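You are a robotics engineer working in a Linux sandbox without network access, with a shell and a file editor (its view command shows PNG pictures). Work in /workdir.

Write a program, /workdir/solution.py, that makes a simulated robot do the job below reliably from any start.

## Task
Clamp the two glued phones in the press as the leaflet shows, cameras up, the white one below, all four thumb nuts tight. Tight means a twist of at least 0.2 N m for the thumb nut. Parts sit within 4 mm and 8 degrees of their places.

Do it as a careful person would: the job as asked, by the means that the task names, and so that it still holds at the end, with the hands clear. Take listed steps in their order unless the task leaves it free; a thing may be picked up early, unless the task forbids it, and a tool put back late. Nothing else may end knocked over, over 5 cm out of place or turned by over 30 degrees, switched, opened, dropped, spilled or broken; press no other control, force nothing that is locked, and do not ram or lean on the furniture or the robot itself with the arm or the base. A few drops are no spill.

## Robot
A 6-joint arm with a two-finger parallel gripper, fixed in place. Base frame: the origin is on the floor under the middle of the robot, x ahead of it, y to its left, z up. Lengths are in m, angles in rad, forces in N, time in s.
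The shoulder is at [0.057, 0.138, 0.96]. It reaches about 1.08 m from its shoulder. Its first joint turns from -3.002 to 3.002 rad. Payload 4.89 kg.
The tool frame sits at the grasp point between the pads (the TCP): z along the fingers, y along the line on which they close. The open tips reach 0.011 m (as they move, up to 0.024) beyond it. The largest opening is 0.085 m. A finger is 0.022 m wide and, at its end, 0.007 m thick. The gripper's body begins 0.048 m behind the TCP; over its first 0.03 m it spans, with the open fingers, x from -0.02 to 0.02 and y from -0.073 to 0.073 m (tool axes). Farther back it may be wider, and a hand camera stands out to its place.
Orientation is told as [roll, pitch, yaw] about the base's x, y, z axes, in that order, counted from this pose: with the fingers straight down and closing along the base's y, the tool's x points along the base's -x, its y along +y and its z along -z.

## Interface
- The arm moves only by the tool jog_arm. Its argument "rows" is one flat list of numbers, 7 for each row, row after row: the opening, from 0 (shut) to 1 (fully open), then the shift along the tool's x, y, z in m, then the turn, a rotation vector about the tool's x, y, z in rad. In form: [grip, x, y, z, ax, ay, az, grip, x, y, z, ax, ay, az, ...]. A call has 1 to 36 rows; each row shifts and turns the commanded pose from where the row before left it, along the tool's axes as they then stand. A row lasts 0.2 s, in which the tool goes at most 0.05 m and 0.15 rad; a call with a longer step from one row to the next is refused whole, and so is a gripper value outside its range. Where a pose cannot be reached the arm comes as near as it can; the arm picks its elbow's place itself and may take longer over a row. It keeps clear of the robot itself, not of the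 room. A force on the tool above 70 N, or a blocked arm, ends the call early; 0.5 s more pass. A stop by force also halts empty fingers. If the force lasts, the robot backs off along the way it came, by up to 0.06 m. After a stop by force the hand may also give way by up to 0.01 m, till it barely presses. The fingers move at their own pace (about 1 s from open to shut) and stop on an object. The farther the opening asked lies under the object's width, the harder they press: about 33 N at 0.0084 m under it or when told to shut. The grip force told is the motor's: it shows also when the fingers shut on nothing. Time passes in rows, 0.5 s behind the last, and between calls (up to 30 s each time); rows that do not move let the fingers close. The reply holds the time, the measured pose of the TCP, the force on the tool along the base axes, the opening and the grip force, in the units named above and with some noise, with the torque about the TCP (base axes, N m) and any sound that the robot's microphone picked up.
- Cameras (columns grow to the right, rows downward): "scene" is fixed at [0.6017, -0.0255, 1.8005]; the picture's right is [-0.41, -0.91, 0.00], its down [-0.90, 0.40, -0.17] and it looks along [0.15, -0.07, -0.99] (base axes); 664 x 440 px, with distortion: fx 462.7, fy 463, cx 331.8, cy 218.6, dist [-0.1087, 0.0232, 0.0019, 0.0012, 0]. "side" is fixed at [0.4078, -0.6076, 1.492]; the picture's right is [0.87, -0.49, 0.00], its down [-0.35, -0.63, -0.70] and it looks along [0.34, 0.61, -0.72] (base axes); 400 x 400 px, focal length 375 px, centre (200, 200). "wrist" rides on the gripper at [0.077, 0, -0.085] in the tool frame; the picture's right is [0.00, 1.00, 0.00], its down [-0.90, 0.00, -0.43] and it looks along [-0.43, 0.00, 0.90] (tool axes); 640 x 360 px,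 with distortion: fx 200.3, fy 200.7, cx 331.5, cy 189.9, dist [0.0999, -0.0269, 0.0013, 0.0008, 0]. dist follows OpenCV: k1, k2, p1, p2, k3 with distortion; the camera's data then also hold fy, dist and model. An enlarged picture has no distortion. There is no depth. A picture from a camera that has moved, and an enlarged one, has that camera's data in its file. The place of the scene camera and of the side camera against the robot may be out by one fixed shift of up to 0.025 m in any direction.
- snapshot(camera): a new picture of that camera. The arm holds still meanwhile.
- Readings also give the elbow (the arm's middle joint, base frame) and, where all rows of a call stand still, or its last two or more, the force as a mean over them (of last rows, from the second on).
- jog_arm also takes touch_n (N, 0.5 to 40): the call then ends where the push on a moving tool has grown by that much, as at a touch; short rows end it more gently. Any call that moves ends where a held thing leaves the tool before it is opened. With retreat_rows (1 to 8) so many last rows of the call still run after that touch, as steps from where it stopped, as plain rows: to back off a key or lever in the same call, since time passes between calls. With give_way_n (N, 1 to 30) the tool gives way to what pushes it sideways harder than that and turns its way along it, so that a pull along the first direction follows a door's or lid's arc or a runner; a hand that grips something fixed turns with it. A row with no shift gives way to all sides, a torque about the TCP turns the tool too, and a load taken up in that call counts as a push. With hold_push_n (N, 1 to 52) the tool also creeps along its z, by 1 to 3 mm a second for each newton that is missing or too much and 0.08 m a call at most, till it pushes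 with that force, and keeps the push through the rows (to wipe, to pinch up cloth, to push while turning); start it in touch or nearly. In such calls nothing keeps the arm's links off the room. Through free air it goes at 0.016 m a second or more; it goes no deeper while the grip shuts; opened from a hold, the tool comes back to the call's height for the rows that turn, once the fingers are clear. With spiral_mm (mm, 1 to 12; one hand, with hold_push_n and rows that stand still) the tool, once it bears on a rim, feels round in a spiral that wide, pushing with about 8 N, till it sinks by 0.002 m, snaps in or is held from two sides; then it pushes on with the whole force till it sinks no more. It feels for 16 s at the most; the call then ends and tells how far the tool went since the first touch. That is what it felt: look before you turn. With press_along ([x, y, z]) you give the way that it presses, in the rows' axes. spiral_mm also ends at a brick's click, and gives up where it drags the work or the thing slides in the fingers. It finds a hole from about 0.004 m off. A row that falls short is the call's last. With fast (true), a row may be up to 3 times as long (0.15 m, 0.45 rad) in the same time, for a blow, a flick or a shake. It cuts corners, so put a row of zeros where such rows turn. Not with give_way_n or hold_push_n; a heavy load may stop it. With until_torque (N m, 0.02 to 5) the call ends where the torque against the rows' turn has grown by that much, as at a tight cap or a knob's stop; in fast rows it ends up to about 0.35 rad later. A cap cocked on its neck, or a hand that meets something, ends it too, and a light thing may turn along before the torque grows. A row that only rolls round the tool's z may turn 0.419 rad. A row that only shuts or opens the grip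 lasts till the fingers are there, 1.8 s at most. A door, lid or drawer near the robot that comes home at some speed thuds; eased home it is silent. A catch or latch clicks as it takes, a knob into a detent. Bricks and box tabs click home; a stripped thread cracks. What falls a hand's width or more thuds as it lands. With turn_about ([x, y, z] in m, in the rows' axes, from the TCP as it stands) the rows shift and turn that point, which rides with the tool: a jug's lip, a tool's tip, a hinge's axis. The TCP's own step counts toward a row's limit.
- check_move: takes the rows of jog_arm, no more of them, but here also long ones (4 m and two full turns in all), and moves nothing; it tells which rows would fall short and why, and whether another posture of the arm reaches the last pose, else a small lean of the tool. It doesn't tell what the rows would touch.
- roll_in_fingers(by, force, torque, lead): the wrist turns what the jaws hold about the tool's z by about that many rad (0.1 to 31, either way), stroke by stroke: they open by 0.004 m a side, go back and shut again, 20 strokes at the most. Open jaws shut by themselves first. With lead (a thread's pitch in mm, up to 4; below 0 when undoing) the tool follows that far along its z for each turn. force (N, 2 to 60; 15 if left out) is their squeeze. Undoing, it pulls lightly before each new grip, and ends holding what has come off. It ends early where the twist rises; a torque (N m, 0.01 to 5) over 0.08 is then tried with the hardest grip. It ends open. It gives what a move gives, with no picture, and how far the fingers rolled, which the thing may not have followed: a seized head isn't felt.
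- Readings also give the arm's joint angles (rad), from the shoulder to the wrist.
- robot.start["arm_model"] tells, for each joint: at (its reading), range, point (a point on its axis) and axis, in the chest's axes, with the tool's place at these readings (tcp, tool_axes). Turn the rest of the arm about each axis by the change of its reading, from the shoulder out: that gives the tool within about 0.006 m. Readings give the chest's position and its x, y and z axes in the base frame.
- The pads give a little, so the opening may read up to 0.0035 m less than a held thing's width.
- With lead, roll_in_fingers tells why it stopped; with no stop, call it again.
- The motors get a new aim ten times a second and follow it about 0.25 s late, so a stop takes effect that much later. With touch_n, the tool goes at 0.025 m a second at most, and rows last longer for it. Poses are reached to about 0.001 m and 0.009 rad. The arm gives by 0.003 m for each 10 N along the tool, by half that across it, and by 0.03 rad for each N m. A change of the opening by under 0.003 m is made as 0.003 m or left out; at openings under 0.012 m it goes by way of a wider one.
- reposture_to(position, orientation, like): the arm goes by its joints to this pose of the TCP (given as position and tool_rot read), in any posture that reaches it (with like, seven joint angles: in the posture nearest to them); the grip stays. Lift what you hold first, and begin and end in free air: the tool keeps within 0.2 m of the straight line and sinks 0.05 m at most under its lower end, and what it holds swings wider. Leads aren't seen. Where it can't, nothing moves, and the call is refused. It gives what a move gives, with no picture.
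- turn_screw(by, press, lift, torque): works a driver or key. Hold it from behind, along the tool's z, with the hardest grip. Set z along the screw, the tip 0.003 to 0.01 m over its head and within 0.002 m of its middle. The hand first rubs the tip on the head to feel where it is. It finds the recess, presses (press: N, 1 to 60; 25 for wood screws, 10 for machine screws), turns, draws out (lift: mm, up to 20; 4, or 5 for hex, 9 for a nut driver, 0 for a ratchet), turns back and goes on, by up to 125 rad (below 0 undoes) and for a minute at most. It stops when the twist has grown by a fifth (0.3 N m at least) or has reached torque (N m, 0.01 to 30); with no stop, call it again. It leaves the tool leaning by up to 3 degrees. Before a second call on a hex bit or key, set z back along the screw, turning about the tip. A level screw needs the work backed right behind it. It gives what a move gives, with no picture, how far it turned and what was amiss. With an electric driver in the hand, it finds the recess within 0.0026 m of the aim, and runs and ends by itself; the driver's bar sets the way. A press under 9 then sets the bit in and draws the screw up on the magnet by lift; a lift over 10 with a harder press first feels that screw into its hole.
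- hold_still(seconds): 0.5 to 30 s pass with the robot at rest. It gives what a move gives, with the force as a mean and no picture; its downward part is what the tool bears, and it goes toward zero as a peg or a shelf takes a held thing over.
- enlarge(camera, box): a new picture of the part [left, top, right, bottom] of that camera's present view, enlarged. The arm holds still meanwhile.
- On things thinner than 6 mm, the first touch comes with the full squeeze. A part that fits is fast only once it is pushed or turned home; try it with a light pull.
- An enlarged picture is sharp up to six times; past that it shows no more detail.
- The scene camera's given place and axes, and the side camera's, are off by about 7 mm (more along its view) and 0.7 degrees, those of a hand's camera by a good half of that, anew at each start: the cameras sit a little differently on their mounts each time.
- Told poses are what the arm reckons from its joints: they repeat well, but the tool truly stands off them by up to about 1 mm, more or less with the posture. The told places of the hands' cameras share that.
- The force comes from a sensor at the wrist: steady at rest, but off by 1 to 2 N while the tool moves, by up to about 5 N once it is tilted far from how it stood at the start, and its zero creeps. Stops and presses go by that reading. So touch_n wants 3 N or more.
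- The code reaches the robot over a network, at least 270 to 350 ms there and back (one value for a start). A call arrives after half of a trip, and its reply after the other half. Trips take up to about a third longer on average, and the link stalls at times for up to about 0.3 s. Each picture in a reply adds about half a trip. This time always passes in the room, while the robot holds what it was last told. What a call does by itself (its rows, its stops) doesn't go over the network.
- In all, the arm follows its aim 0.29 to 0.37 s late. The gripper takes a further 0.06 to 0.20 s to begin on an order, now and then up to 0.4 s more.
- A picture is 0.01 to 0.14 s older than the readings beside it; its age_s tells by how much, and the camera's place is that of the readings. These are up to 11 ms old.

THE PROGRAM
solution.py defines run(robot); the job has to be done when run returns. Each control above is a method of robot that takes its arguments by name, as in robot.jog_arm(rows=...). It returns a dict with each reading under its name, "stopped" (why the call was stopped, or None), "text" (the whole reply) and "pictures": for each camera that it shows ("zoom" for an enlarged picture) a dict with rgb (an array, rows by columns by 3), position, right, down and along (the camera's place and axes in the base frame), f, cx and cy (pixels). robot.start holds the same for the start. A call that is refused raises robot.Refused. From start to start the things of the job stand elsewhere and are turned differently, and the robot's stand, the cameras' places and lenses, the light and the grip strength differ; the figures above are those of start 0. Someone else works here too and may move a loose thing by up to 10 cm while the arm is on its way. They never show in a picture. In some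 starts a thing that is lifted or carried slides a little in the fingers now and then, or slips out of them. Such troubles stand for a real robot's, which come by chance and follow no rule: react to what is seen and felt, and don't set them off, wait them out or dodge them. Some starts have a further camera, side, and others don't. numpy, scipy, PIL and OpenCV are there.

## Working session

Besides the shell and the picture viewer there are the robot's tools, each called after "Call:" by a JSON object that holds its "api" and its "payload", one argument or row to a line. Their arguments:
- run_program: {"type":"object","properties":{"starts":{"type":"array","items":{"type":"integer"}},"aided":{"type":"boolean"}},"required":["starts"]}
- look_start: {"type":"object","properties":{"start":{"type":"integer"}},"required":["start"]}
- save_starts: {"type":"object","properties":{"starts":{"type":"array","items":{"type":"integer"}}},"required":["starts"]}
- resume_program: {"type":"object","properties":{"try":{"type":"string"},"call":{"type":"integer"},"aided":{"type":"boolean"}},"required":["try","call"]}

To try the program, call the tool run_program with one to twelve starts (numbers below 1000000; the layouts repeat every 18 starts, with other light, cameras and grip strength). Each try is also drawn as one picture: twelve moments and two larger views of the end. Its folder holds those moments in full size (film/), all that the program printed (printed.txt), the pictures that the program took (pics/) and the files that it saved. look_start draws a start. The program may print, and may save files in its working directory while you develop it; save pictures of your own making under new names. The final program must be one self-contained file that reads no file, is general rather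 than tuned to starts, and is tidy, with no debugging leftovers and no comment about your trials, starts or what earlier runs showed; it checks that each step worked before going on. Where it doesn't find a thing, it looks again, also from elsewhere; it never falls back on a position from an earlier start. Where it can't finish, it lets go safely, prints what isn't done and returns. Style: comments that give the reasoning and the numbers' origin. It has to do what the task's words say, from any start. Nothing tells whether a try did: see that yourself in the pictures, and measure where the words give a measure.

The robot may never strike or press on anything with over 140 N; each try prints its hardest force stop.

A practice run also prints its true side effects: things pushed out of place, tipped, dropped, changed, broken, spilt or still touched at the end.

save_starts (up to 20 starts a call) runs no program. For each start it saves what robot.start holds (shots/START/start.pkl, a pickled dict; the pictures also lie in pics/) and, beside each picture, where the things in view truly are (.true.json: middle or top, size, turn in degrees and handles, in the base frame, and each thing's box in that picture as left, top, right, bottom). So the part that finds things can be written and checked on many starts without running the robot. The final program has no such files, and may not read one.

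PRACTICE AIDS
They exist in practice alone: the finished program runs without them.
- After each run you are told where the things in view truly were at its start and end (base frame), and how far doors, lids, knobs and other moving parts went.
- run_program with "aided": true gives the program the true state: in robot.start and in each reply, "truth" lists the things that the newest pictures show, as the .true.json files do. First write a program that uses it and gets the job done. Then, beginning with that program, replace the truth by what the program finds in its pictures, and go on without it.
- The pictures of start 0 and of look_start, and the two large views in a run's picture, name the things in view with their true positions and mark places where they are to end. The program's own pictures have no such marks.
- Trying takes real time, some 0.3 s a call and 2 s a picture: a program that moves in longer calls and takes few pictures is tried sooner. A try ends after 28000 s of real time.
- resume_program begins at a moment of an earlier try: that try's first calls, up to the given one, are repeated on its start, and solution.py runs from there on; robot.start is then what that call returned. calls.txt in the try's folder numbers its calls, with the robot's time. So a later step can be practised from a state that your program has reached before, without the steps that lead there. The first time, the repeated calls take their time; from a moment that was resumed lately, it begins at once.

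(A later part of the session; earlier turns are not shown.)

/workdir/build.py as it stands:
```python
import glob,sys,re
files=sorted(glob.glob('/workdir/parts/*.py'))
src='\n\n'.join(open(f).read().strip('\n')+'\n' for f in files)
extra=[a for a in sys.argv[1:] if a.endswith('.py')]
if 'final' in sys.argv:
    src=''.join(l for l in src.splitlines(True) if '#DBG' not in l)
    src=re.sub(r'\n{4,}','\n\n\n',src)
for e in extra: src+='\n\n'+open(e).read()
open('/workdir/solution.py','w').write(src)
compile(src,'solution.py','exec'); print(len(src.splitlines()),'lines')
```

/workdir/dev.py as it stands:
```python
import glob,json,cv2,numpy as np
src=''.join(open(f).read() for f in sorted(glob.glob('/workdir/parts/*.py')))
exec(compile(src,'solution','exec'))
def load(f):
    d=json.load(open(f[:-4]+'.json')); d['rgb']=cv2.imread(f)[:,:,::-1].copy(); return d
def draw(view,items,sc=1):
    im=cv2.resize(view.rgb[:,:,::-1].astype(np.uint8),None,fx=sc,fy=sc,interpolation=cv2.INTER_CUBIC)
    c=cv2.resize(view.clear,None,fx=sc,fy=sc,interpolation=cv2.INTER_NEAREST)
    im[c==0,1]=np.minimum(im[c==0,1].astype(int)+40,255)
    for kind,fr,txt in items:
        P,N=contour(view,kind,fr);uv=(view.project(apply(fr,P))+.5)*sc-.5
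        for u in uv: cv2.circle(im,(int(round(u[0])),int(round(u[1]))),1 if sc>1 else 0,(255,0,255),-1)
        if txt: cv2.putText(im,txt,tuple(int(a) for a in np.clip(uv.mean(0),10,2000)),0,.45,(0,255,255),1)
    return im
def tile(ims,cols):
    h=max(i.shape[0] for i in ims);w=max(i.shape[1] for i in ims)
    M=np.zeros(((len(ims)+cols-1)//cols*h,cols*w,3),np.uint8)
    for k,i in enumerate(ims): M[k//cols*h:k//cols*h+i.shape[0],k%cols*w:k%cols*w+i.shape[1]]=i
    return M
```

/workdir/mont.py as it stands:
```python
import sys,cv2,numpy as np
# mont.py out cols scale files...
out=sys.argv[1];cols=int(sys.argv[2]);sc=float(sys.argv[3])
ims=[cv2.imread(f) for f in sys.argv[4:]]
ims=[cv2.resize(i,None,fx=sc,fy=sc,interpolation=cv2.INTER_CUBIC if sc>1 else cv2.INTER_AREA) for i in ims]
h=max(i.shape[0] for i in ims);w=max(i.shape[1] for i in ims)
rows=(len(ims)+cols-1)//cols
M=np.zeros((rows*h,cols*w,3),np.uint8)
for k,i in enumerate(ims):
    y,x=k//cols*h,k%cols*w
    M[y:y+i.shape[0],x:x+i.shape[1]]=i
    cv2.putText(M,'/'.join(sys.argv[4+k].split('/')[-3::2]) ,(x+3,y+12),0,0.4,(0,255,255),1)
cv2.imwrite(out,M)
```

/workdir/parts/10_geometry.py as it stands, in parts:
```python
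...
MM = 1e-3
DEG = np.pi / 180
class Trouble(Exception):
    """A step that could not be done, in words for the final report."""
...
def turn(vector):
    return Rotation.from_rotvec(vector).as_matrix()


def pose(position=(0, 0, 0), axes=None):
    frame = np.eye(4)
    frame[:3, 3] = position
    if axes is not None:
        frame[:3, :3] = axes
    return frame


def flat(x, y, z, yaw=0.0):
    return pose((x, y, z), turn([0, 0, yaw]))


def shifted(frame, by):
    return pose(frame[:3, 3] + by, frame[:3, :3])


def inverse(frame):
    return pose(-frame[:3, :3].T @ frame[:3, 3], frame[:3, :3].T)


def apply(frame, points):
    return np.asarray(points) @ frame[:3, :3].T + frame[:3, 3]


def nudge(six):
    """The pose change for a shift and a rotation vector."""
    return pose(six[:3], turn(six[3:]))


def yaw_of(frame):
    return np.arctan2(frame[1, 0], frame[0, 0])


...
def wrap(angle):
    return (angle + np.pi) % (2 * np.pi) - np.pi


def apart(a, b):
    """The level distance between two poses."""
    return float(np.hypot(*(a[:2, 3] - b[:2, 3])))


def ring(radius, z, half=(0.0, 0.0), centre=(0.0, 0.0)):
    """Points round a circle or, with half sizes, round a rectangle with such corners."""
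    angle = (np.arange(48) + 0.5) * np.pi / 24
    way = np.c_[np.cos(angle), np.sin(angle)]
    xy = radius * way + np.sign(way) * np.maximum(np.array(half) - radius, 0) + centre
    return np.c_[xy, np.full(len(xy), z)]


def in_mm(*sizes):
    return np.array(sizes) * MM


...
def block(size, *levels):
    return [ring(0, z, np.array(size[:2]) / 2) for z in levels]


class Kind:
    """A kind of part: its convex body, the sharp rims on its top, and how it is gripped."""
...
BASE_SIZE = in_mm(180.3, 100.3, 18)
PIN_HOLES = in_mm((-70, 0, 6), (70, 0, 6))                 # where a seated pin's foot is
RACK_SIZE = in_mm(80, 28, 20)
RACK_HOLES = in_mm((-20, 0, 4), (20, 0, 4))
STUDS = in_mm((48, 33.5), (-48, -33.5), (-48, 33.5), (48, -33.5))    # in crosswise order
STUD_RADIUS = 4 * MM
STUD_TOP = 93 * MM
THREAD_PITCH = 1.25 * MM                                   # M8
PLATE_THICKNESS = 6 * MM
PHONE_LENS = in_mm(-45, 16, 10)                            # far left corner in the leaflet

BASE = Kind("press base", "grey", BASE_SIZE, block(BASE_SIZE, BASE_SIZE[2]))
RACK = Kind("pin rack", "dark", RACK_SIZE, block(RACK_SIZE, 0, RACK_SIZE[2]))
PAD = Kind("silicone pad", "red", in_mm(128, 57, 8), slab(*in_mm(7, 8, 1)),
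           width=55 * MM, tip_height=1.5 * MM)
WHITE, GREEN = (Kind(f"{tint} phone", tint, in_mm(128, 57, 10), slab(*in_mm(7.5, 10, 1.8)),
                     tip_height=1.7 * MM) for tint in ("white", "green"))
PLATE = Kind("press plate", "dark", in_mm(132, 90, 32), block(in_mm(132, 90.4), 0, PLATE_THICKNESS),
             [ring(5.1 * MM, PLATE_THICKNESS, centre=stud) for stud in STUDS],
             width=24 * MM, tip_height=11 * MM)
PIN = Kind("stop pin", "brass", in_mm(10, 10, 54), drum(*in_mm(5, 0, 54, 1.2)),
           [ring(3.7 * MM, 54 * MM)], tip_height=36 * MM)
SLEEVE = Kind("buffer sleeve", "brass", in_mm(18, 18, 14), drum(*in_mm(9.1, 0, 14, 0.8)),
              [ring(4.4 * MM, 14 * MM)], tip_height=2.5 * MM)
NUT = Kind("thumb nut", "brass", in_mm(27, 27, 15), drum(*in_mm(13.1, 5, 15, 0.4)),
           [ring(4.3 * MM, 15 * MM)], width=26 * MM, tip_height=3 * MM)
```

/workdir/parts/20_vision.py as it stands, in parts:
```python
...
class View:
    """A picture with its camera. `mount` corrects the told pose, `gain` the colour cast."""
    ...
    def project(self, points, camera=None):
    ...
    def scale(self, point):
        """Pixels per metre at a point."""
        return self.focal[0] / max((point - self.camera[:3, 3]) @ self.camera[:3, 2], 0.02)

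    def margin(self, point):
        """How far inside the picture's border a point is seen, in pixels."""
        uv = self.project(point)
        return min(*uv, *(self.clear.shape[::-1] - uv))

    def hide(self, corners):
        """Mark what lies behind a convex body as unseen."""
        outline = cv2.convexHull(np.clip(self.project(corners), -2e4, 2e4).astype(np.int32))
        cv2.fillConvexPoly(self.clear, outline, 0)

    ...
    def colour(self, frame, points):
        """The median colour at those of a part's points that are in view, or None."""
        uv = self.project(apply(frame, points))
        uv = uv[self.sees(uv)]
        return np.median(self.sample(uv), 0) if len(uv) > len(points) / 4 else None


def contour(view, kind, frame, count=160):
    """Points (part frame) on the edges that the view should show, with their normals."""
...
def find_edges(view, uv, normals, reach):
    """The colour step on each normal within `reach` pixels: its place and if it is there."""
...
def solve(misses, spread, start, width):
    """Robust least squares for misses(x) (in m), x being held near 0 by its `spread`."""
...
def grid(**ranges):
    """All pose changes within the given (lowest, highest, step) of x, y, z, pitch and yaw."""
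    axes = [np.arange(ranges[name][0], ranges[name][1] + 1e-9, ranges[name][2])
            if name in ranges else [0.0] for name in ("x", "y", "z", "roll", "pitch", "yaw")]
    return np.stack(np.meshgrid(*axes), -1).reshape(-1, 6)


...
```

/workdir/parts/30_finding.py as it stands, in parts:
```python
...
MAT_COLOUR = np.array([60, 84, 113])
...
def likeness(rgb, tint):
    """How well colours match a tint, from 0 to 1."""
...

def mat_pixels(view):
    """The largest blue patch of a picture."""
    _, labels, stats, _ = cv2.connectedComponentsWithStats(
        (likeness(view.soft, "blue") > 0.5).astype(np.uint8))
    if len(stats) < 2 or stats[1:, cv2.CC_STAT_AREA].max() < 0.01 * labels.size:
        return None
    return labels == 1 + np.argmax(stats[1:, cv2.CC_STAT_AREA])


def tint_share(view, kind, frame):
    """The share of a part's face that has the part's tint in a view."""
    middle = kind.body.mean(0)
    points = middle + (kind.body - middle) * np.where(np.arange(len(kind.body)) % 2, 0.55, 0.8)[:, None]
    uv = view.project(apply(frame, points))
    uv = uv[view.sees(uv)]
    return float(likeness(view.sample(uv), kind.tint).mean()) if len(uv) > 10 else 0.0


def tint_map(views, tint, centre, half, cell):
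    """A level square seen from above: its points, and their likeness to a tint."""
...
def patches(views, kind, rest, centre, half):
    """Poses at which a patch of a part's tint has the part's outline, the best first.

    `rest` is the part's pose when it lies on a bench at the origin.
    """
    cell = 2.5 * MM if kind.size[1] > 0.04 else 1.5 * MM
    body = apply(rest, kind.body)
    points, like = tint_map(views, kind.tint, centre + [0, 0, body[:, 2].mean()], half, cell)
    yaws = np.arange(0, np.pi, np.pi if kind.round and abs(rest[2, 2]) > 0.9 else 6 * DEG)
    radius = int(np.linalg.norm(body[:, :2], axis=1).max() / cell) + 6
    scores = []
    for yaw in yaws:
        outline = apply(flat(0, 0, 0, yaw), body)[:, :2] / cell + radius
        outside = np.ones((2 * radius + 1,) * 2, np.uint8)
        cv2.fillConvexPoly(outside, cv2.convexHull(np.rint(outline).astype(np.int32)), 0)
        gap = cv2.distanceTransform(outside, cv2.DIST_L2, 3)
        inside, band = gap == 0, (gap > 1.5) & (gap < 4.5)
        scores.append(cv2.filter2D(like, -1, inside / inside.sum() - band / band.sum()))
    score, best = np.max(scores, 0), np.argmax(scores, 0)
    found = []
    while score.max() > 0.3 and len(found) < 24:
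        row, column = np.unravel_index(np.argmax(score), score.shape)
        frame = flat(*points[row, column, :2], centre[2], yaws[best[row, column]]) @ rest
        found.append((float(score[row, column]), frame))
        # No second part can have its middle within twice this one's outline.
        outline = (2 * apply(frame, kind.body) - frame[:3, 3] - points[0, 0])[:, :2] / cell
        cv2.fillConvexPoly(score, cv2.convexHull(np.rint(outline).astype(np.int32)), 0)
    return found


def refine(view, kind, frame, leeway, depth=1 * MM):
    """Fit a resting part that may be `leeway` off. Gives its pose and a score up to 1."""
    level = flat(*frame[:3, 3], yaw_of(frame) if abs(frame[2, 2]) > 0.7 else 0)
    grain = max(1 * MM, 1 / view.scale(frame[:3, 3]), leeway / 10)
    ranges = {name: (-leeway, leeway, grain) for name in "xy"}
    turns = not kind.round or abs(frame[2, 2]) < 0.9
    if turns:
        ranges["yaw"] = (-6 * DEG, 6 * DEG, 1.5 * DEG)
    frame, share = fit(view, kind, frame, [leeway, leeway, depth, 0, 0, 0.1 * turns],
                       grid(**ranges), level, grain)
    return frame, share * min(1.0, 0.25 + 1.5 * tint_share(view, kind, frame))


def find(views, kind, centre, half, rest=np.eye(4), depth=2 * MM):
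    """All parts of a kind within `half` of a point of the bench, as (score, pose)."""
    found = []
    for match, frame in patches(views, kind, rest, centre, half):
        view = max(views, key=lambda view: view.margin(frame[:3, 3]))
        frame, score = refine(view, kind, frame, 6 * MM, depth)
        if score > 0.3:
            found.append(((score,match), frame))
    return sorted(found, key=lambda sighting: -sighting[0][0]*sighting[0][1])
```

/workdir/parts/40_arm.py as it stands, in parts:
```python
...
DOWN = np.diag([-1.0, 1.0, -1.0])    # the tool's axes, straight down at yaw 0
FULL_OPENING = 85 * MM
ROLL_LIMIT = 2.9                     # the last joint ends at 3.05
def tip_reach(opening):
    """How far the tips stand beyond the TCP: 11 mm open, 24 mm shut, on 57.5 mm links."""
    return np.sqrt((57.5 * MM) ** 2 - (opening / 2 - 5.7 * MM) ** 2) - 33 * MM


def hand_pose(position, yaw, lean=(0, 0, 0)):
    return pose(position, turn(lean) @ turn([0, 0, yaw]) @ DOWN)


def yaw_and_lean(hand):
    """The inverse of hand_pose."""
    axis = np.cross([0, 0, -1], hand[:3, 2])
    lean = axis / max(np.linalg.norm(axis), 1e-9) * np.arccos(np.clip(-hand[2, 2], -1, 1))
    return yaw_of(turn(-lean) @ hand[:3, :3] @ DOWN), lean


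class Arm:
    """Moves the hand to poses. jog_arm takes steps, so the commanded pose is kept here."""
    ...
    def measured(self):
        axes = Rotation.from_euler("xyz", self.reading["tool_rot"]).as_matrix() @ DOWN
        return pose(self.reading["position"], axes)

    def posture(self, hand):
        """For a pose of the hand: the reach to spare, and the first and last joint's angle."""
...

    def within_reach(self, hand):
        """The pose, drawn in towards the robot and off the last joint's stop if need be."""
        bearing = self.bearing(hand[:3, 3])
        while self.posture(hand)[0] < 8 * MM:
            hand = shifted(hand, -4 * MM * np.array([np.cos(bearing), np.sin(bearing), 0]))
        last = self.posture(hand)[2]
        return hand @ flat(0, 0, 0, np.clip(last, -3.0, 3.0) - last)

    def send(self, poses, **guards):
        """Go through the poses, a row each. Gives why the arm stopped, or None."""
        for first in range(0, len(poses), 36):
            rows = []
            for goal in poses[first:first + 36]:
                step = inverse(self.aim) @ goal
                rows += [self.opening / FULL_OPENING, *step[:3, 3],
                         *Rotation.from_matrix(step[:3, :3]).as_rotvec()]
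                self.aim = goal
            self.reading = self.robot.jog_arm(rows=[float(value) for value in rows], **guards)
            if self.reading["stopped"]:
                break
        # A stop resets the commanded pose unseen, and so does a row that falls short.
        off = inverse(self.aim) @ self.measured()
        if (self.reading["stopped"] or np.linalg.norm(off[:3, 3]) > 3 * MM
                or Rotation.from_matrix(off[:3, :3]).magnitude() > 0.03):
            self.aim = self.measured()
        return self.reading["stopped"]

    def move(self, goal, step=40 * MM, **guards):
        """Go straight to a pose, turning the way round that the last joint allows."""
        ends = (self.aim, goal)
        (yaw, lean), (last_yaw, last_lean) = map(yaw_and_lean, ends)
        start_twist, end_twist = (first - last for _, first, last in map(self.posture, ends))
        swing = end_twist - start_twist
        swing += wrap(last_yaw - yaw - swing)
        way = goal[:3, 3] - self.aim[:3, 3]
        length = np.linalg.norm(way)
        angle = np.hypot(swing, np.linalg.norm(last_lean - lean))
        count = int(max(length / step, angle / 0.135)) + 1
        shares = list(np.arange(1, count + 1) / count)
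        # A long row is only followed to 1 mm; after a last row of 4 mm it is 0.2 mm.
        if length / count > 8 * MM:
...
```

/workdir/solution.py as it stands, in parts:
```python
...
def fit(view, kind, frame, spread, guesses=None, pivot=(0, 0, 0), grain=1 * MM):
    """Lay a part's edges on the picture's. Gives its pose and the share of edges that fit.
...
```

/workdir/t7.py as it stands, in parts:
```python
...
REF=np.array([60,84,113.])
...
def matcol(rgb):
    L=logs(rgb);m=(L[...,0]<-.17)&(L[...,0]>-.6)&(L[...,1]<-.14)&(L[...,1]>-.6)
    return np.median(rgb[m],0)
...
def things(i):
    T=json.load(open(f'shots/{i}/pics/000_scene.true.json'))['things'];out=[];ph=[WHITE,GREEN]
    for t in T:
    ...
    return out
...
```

View /workdir/v/a.png

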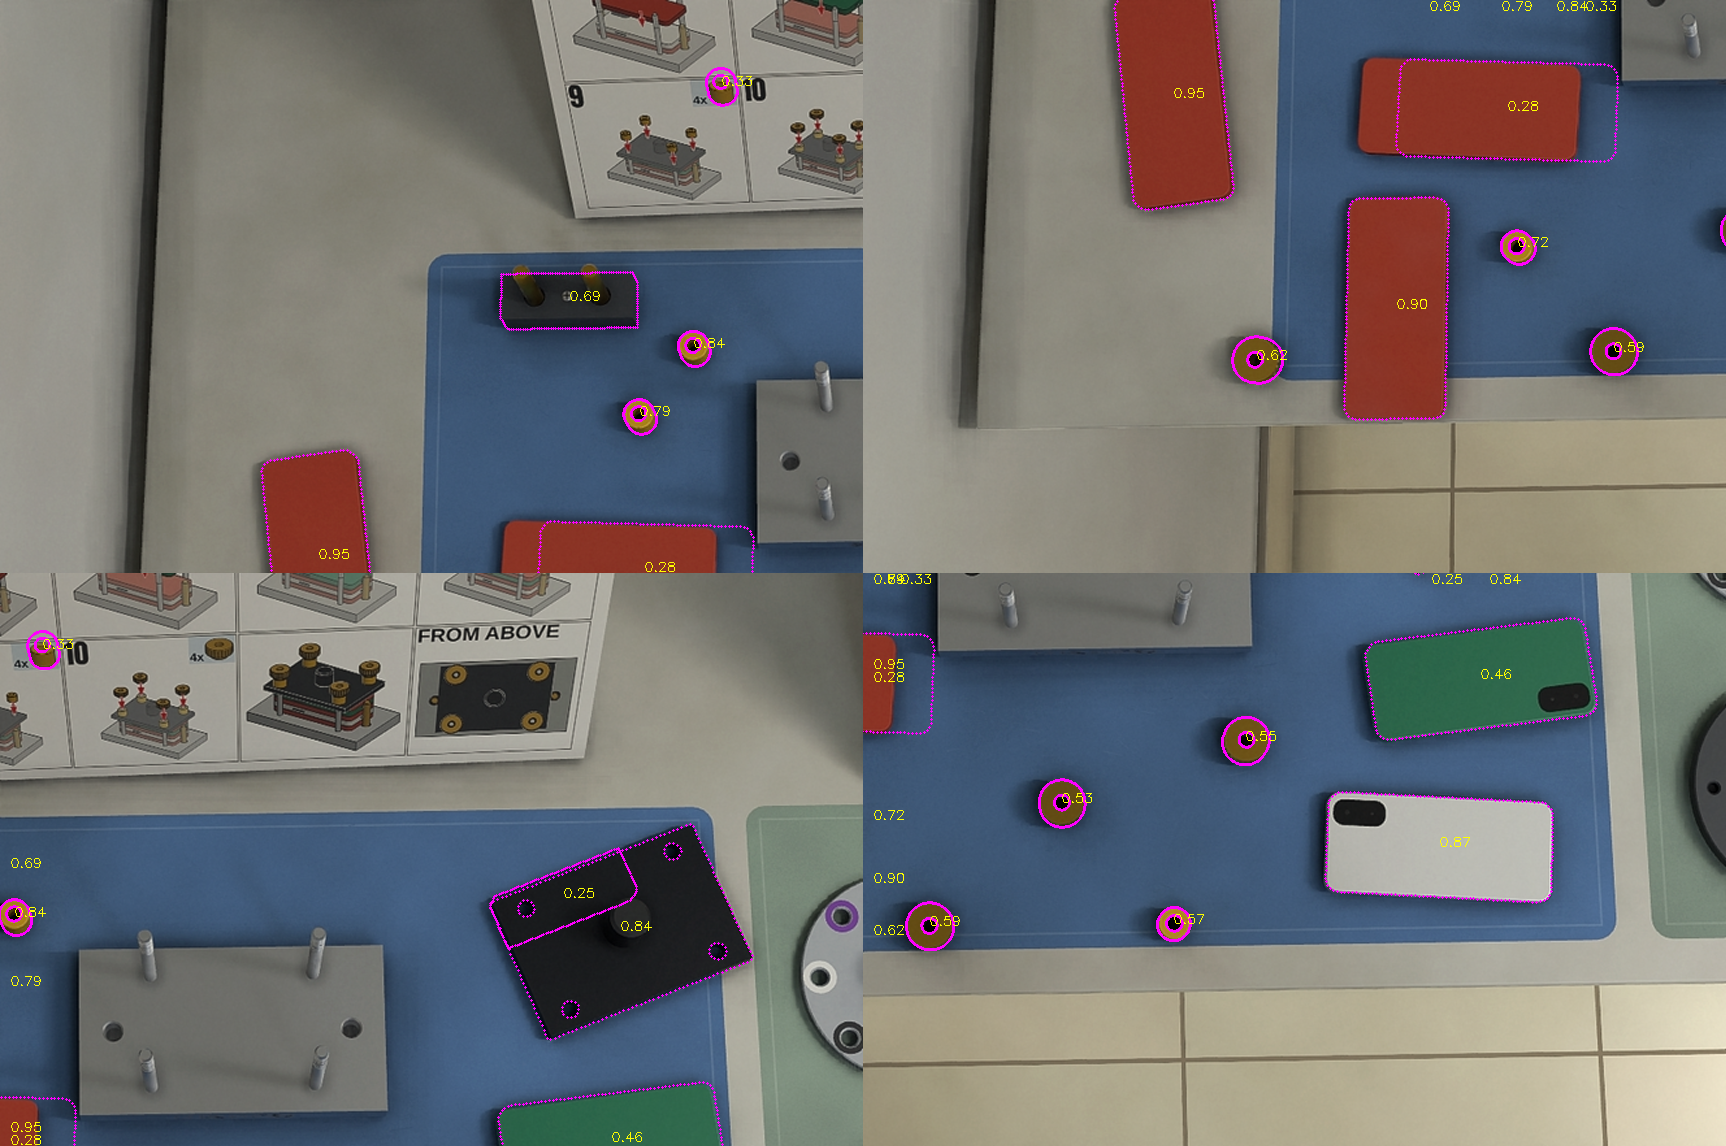

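```bash
cd /workdir && python3 - <<'EOF'
p='/workdir/parts/30_finding.py';s=open(p).read()
s=s.replace('''        # No second part can have its middle within twice this one's outline.
        outline = (2 * apply(frame, kind.body) - frame[:3, 3] - points[0, 0])[:, :2] / cell
        cv2.fillConvexPoly(score, cv2.convexHull(np.rint(outline).astype(np.int32)), 0)
''','''        # No second part can have its middle within half a width of this one.
        outline = (apply(frame, kind.body) - points[0, 0])[:, :2] / cell
        outline = cv2.convexHull(np.rint(outline).astype(np.int32))
        cv2.fillConvexPoly(score, outline, 0)
        cv2.polylines(score, [outline], True, 0, int(0.8 * kind.size[1] / cell))
        score[row, column] = 0
''')
a=s.index("def find(")
s=s[:a]+'''def find(views, kind, centre, half, rest=np.eye(4), depth=2 * MM):
    """All parts of a kind within `half` of a point of the bench, as (score, pose).

    Real parts score 0.45 and more; the leaflet's drawings and other look-alikes stay
    near 0.3.
    """
    found = []
    for match, frame in patches(views, kind, rest, centre, half):
        view = max(views, key=lambda view: view.margin(frame[:3, 3]))
        frame, score = refine(view, kind, frame, 6 * MM, depth)
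        found.append((match * score, frame))
    return sorted((pair for pair in found if pair[0] > 0.3), key=lambda pair: -pair[0])


def lens_end(view, frame):
    """How much darker a phone is at its lens than at the opposite corner (a log ratio)."""
    patch = ring(4 * MM, 0, in_mm(9, 4))
    here, there = (view.colour(frame, patch + PHONE_LENS * [side, side, 1]) for side in (1, -1))
    if here is None or there is None:
        return 0.0
    return float(np.log((there[1] + 6) / (here[1] + 6)))
'''
s=s.replace("score.max() > 0.3 and","score.max() > 0.4 and")
open(p,'w').write(s)
EOF
cat > t10.py <<'EOF'
from t7 import *
from scipy.optimize import minimize
# rack size and lens position from wrist looks
ims=[]
for i in range(1,7):
    fs=sorted(glob.glob(f'runs/009_start{i}/pics/*zoom.png'))[4:];m=matcol(load(fs[-1])['rgb'].astype(float))
    v=View(load(fs[4]),np.eye(4),REF/m);T=things(i);P=[F for k,F,t in T if k is PIN]
    R=shifted(P[0],(P[1]-P[0])[:3,3]/2-[0,0,.004]);best=[]
    for L in (74,76,78,80,82):
      for W in (24,26,28):
        for H in (16,18,20,22):
            s=in_mm(L,W,H);k=Kind('r','dark',s,block(s,0,s[2]));G,q=refine(v,k,R,.008,.004);best.append((round(q,2),L,W,H))
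    print(i,sorted(best)[-3:])
    G,q=refine(v,RACK,R,.008,.004);it=[(RACK,G,'')]
    for h in RACK_HOLES:
        F,q=refine(v,PIN,G@pose(h),.005);it.append((PIN,F,''));print('  pin',round(q,2),np.round((inverse(G)@F)[:3,3]*1000,1),round(tint_share(v,PIN,F),2))
    c=v.project(G[:3,3]).astype(int);im=draw(v,it,3);ims.append(im[max(c[1]*3-150,0):c[1]*3+250,max(c[0]*3-280,0):c[0]*3+280])
    for j,k in ((1,WHITE),(2,GREEN)):
        v=View(load(fs[j]),np.eye(4),REF/m);F=[F for kk,F,t in T if kk is k][0];G,q=refine(v,k,F,.01,.005);print('  ',k.name,round(q,2),round(lens_end(v,G),2))
cv2.imwrite('v/a.png',tile(ims,3))
EOF
python3 t10.py
```

```text
1 [(0.9, 80, 28, 16), (0.9, 82, 28, 20), (0.91, 80, 28, 18)]
  pin 0.61 [-20.2  -0.2   4. ] 0.51
  pin 0.6 [20.1 -0.   4. ] 0.55
   white phone 0.98 2.23
   green phone 0.94 0.62
2 [(0.88, 80, 28, 16), (0.89, 76, 26, 18), (0.9, 80, 28, 18)]
  pin 0.61 [-20.2   0.2   4. ] 0.51
  pin 0.58 [20.2  0.2  4.1] 0.51
   white phone 1.0 2.11
   green phone 0.95 1.66
3 [(0.88, 80, 28, 18), (0.89, 76, 26, 18), (0.89, 76, 26, 20)]
  pin 0.62 [-20.1  -0.1   4. ] 0.54
  pin 0.51 [20.1 -0.1  3.8] 0.5
   white phone 0.99 2.18
   green phone 0.96 1.73
4 [(0.91, 74, 26, 16), (0.91, 78, 28, 16), (0.91, 80, 28, 18)]
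  pin 0.36 [-17.1  -1.7   3.7] 0.37
  pin 0.42 [21.1 -1.3  3.9] 0.42
   white phone 0.77 2.09
   green phone 0.59 1.67
5 [(0.88, 80, 28, 16), (0.89, 78, 28, 16), (0.89, 80, 28, 18)]
  pin 0.6 [-19.8   0.5   4. ] 0.49
  pin 0.51 [20.5  0.2  3.9] 0.55
   white phone 0.99 2.13
   green phone 0.92 1.68
6 [(0.89, 80, 28, 16), (0.9, 82, 28, 20), (0.91, 80, 28, 18)]
  pin 0.55 [-21.4   0.2   4.1] 0.45
  pin 0.5 [19.8  0.2  3.9] 0.44
   white phone 1.0 2.09
   green phone 0.82 1.68
```

View /workdir/v/a.png

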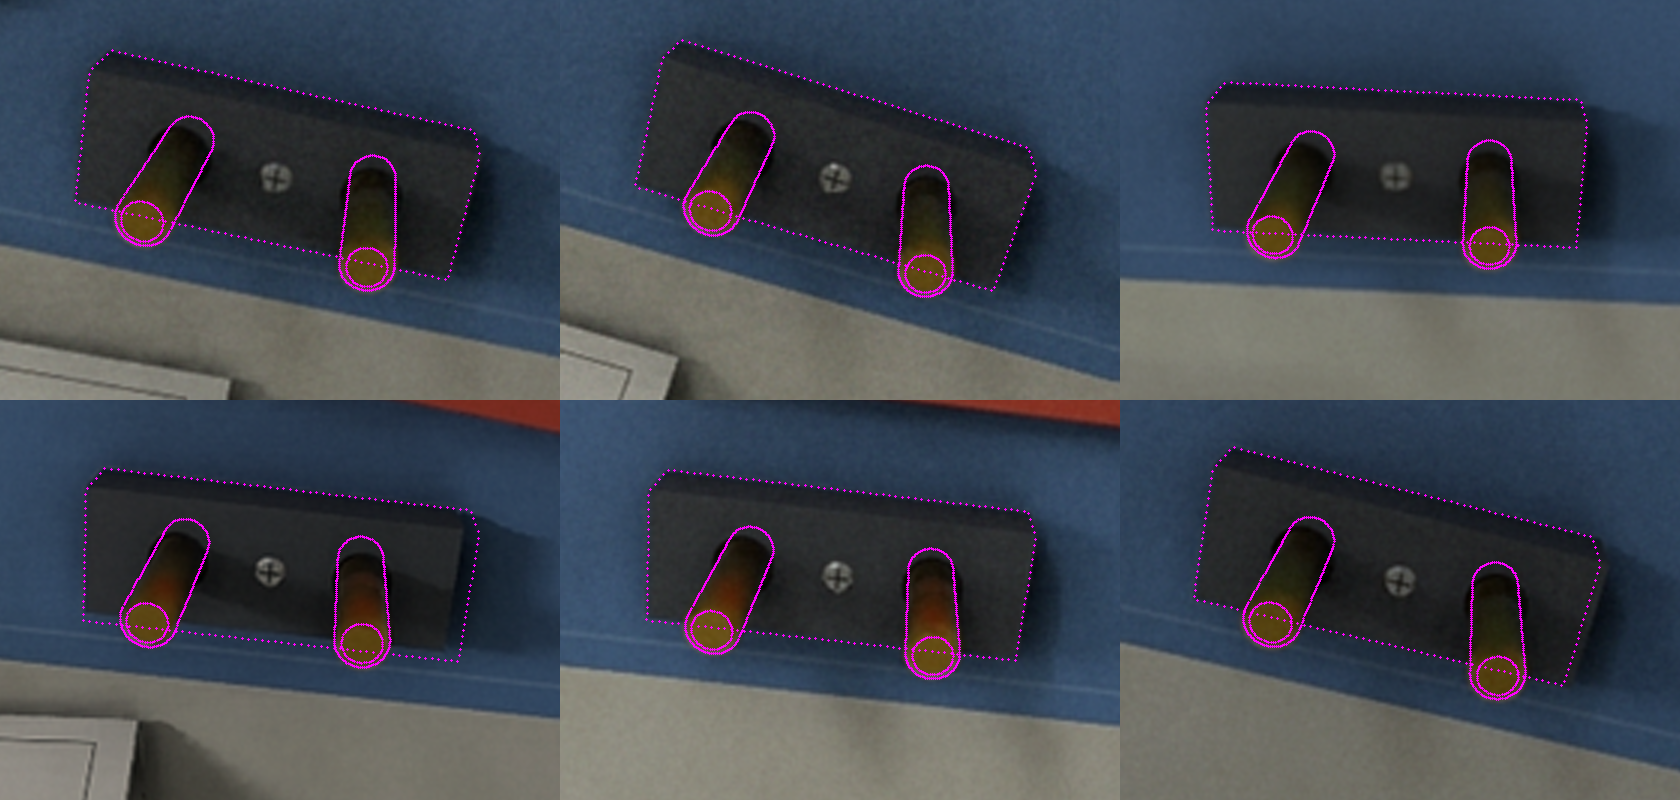

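```bash
cd /workdir && ls runs/005_start0/film | tr '\n' ' '; python3 mont.py v/a.png 2 1.2 $(ls runs/005_start0/film/*.png | sed -n '3p;10p;13p;14p')
```

```text
00_0s.png 01_19s.png 02_37s.png 03_61s.png 04_80s.png 05_105s.png 06_130s.png 07_159s.png 08_188s.png 09_236s.png 10_278s.png 11_327s.png 
```

View /workdir/v/a.png

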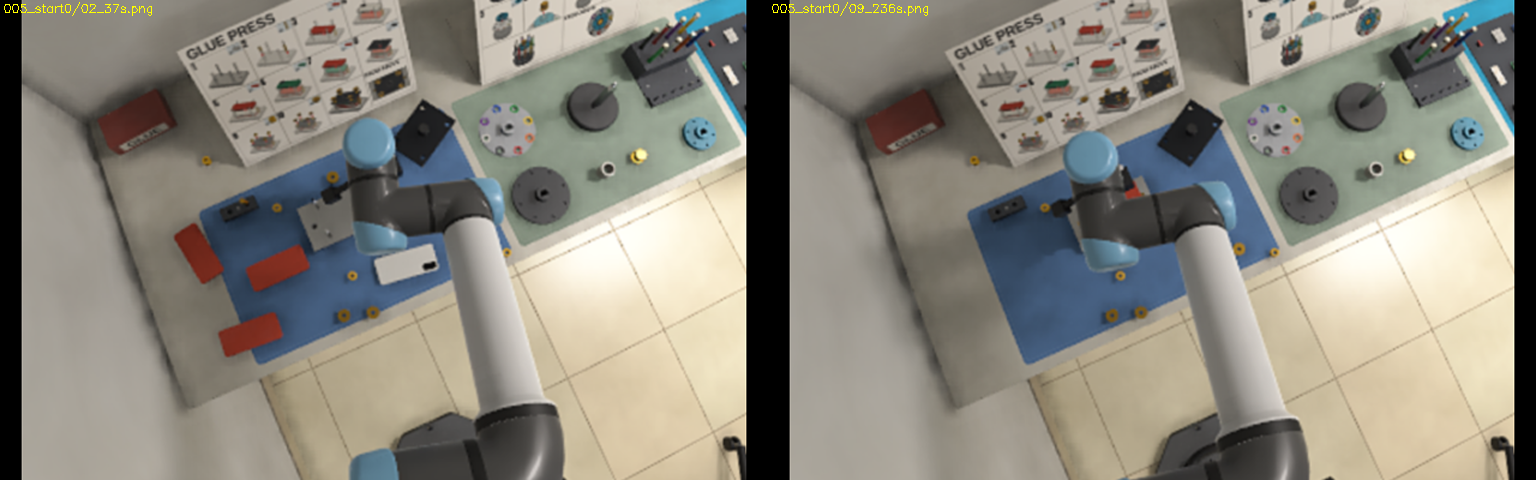

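```bash
cd /workdir && python3 - <<'EOF'
p='/workdir/parts/10_geometry.py';s=open(p).read()
s=s.replace("RACK_SIZE = in_mm(80, 28, 20)","RACK_SIZE = in_mm(80, 28, 18)")
s=s.replace('''def apart(a, b):''','''def angle_between(a, b):
    return Rotation.from_matrix(a[:3, :3].T @ b[:3, :3]).magnitude()


def raised(frame, height):
    return shifted(frame, [0, 0, height])


def apart(a, b):''')
s=s.replace('''PLATE = Kind("press plate", "dark", in_mm(132, 90, 32), block(in_mm(132, 90.4), 0, PLATE_THICKNESS),
             [ring(5.1 * MM, PLATE_THICKNESS, centre=stud) for stud in STUDS],
             width=24 * MM, tip_height=11 * MM)
''','''PLATE = Kind("press plate", "dark", PLATE_SIZE, block(PLATE_SIZE, 0, PLATE_SIZE[2]),
             [ring(5.1 * MM, PLATE_SIZE[2], centre=stud) for stud in STUDS],
             width=KNOB_SIZE[0], tip_height=11 * MM)
''')
s=s.replace("PLATE_THICKNESS = 6 * MM\n","PLATE_SIZE = in_mm(132, 90.4, 6)\nKNOB_SIZE = in_mm(24, 24, 32)\n")
s=s.replace("STUD_RADIUS = 4 * MM\nSTUD_TOP = 93 * MM\n","STUD_SIZE = in_mm(8, 8, 92.6)\n")
s+='''

class Part:
    """A part and its pose: on the bench, or in the hand's frame while it is held."""

    def __init__(self, kind, frame):
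        self.kind = kind
        self.frame = frame
        self.lens_evidence = 0.0

    def outline(self):
        return apply(self.frame, self.kind.body)

    def solids(self):
        sizes = [self.kind.size] + [KNOB_SIZE] * (self.kind is PLATE)
        return [(self.frame, size) for size in sizes]
'''
open(p,'w').write(s)

p='/workdir/parts/40_arm.py';s=open(p).read()
s=s.replace('''    return pose(position, turn(lean) @ turn([0, 0, yaw]) @ DOWN)''','''    return pose(position, turn([0, 0, yaw]) @ turn(lean) @ DOWN)''')
s=s.replace('''    return yaw_of(turn(-lean) @ hand[:3, :3] @ DOWN), lean''','''    yaw = yaw_of(turn(-lean) @ hand[:3, :3] @ DOWN)
    return yaw, turn([0, 0, -yaw]) @ lean''')
a=s.index("    def within_reach")
s=s[:a]+'''    def within_reach(self, hand):
        """The pose, drawn in towards the robot as far as need be."""
        bearing = self.bearing(hand[:3, 3])
        while self.posture(hand)[0] < 4 * MM:
            hand = shifted(hand, -2 * MM * np.array([np.cos(bearing), np.sin(bearing), 0]))
        return hand

    def send(self, poses, openings=None, **guards):
        """Go through the poses, a row each. Gives why the arm stopped, or None."""
        openings = openings or [self.opening] * len(poses)
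        for first in range(0, len(poses), 36):
            rows = []
            for goal, self.opening in list(zip(poses, openings))[first:first + 36]:
                step = inverse(self.aim) @ goal
                rows += [self.opening / FULL_OPENING, *step[:3, 3],
                         *Rotation.from_matrix(step[:3, :3]).as_rotvec()]
                self.aim = goal
            self.reading = self.robot.jog_arm(rows=[round(float(x), 9) for x in rows], **guards)
            if self.reading["stopped"]:
                break
        # A stop resets the commanded pose, and so does a row that falls short.
        if self.reading["stopped"] or not self.is_at(self.aim):
            self.aim = self.measured()
        return self.reading["stopped"]

    def is_at(self, hand):
        here = self.measured()
        return (np.linalg.norm((here - hand)[:3, 3]) < 4 * MM
                and angle_between(here, hand) < 2 * DEG)

    def move(self, goal, step=36 * MM, rest=0, **guards):
        """Go straight to a pose, turning the way round that the last joint allows."""
        ends = (self.aim, goal)
        (yaw, lean), (last_yaw, last_lean) = map(yaw_and_lean, ends)
        twist, last_twist = (first - last for _, first, last in map(self.posture, ends))
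        swing = last_twist - twist + wrap(last_yaw - yaw - last_twist + twist)
        way = goal[:3, 3] - self.aim[:3, 3]
        length = np.linalg.norm(way)
        angle = abs(swing) + np.linalg.norm(last_lean - lean)
        count = int(max(length / step, angle / 0.14)) + 1
        shares = list(np.arange(1, count + 1) / count)
        # A long row is only followed to 1 mm; after a last row of 4 mm it is 0.2 mm.
        if length / count > 8 * MM:
            shares.insert(-1, 1 - 4 * MM / length)
        poses = [self.within_reach(hand_pose(self.aim[:3, 3] + share * way, yaw + share * swing,
                                             lean + share * (last_lean - lean)))
                 for share in shares]
        return self.send(poses + poses[-1:] * rest, **guards)

    def settle(self, goal, point):
        """Come down to a pose so exactly that a point of the hand is within 0.3 mm."""
        for _ in range(3):
            if self.move(goal, rest=2):
                return
            miss = apply(self.measured(), point) - apply(goal, point)
            log("settle", np.round(miss / MM, 2))  #DBG
            if np.hypot(*miss[:2]) < 0.3 * MM:
                return
            self.aim = self.measured()
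            self.move(raised(goal, 4 * MM))
        self.move(goal)

    def grip(self, opening):
        return self.send([self.aim], [float(np.clip(opening, 0, FULL_OPENING))])

    def use(self, skill, **arguments):
        """Call one of the robot's own skills, after which the commanded pose is unknown."""
        self.reading = skill(**arguments)
        self.aim = self.measured()
        return self.reading

    def width(self):
        return self.reading["gripper_width"]
'''
open(p,'w').write(s)
EOF
cat > parts/15_debug.py <<'EOF'
import time as _time  #DBG
_DBG = {"arm": None, "n": 0, "t0": _time.time()}  #DBG
def log(*a):  #DBG
    t = _DBG["arm"].reading["time_s"] if _DBG["arm"] else 0  #DBG
    with open("log.txt", "a") as f: print(f"{t:6.1f}", *a, file=f)  #DBG
def show(f):  #DBG
    return f"{np.round(f[:3, 3] / MM, 1)} {np.round(Rotation.from_matrix(f[:3, :3]).as_rotvec() / DEG, 1)}"  #DBG
def sketch(view, items, tag):  #DBG
    im = np.clip(view.rgb[:, :, ::-1], 0, 255).astype(np.uint8).copy()  #DBG
    im[view.clear == 0, 1] = np.minimum(im[view.clear == 0, 1].astype(int) + 25, 255)  #DBG
    for kind, fr in items:  #DBG
        for u in view.project(apply(fr, contour(view, kind, fr)[0])):  #DBG
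            if abs(u).max() < 5000: cv2.circle(im, (int(round(u[0])), int(round(u[1]))), 1, (255, 0, 255), -1)  #DBG
    _DBG["n"] += 1  #DBG
    cv2.imwrite(f"s{_DBG['n']:03d}_{tag.replace(' ', '_')}.jpg", im)  #DBG
    return f"s{_DBG['n']:03d}"  #DBG
EOF
cat > parts/50_room.py <<'EOF'
# ---------------------------------------------------------------- room for the hand

FINGER_HALF_WIDTH = 11 * MM
FINGER_PLAY = 12 * MM                # the fingers open by this much round a part


def finger_sections(width):
    """Cuts through one finger as (z, half x, inner y, outer y), from the tip backwards."""
    tip, inner = tip_reach(width), width / 2
    return [(tip, FINGER_HALF_WIDTH, inner, inner + 7.5 * MM),
            (tip - 20 * MM, FINGER_HALF_WIDTH, inner, inner + 12 * MM),
            (tip - 40 * MM, 14 * MM, inner, inner + 22 * MM),
            (-48 * MM, 20 * MM, inner, inner + 31 * MM)]


def hand_cloud(width):
    """Points on the hand, with the room that the fingers need to open from `width`."""
    cuts = np.array(finger_sections(width)) + [0, 0, 0, FINGER_PLAY / 2]
    body = in_mm((-48, 20, 0, 0), (-78, 30, 0, 73), (-110, 40, 0, 60), (-200, 45, 0, 45))
    body[0, 3] = cuts[-1, 3]
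    points = []
    for sections, across in ((cuts, 3), (body, 7)):
        for a, b in zip(sections, sections[1:]):
            for z, half, inner, outer in np.linspace(a, b, 4):
                points += [(x, side * y, z) for x in np.linspace(-half, half, 5)
                           for y in np.linspace(inner, outer, across) for side in (1, -1)]
    camera = np.meshgrid(in_mm(50, 65, 80, 97), in_mm(-20, -7, 7, 20), in_mm(-110, -90, -72))
    return np.vstack([points, np.stack(camera, -1).reshape(-1, 3)])


def clearances(points, solids):
    """For sets of points (set, point, xyz), each set's distance to each (pose, size)."""
    gaps = []
    for frame, size in solids:
        local = apply(inverse(frame), points)
        if size[0] == size[1]:
            beside = np.hypot(local[..., 0], local[..., 1]) - size[0] / 2
        else:
            beside = (np.abs(local[..., :2]) - size[:2] / 2).max(-1)
        beyond = np.abs(local[..., 2] - size[2] / 2) - size[2] / 2
        gaps.append(np.maximum(beside, beyond).min(-1))
    return np.array(gaps).T


def grasps(part):
    """Poses of the hand round a resting part, each with a cost for being less than ideal.

    A leaning hand reaches farther, but mostly has to set the part down and take it anew.
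    """
    kind, frame = part.kind, part.frame
    if kind.round or kind is PLATE:
        yaws, offsets = np.arange(36) * 10 * DEG, [0]
    else:
        yaws, offsets = yaw_of(frame) + np.array([0, np.pi]), in_mm(0, -10, 10, -20, 20)
    found = []
    for yaw in yaws:
        for tilt in np.arange(-45, 46, 5) * DEG:
            axes = hand_pose((0, 0, 0), yaw, (0, tilt, 0))[:3, :3]
            # The lower corner of a leaning finger comes near the part's middle.
            slope = axes[2, 0]
            x = -np.clip(12 * MM * slope, -7 * MM, 7 * MM)
            height = kind.tip_height + (FINGER_HALF_WIDTH - abs(x)) * abs(slope)
            for offset in offsets:
                spot = apply(frame, [offset, 0, height]) - axes @ [x, 0, tip_reach(kind.width)]
                found.append((pose(spot, axes), 6 * (abs(tilt) > DEG) + 15 * abs(tilt)
                              + abs(offset) / (6 * MM)))
    return found
EOF
cat > parts/60_bench.py <<'EOF'
# ---------------------------------------------------------------- the bench

BENCH_GUESS = 0.75                   # a usual bench height: only where the search begins
CARRY_HEIGHT = 125 * MM              # clears a nut on a stud's tip (106 mm)
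WORK_AREA = in_mm((-460, -310), (380, 300))    # round the press, from the wall to the next job
KIT = {PAD: 3, WHITE: 1, GREEN: 1, PLATE: 1, PIN: 2, SLEEVE: 4, NUT: 4}


class Camera:
    """One of the robot's cameras, with what has been learned about it."""

    def __init__(self, robot, name):
        self.robot = robot
        self.name = name
        self.mount = np.eye(4)
        self.gain = 1.0
        self.plain = View(robot.start["pictures"][name], self.mount)

    def snapshot(self):
        picture = self.robot.snapshot(camera=self.name)["pictures"][self.name]
        return View(picture, self.mount, self.gain)

    def balance(self, view):
        """Set the colours by the mat in a view. Gives the mat's pixels, or None."""
        mat = mat_pixels(view)
        if mat is not None:
            self.gain = self.gain * MAT_COLOUR / np.median(view.rgb[mat], 0)
        return mat

    def pixels(self, points, told=None):
        return self.plain.project(points, (self.plain.told if told is None else told) @ self.mount)

    def enlarge(self, pixels):
        """An enlarged view that holds these pixels; more than six times adds nothing."""
        size = np.array(self.plain.clear.shape[::-1])
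        low, high = np.clip(pixels.min(0), 0, size), np.clip(pixels.max(0), 0, size)
        half = np.maximum((high - low) / 2, size / 12)
        middle = np.clip((low + high) / 2, half, size - half)
        box = [int(round(edge)) for edge in (*(middle - half), *(middle + half))]
        picture = self.robot.enlarge(camera=self.name, box=box)["pictures"]["zoom"]
        return View(picture, self.mount, self.gain)


class Bench:
    """Knows where things are, and takes the hand to them."""

    def __init__(self, robot):
        self.robot = robot
        self.arm = Arm(robot)
        _DBG["arm"] = self.arm  #DBG
        self.scene = Camera(robot, "scene")
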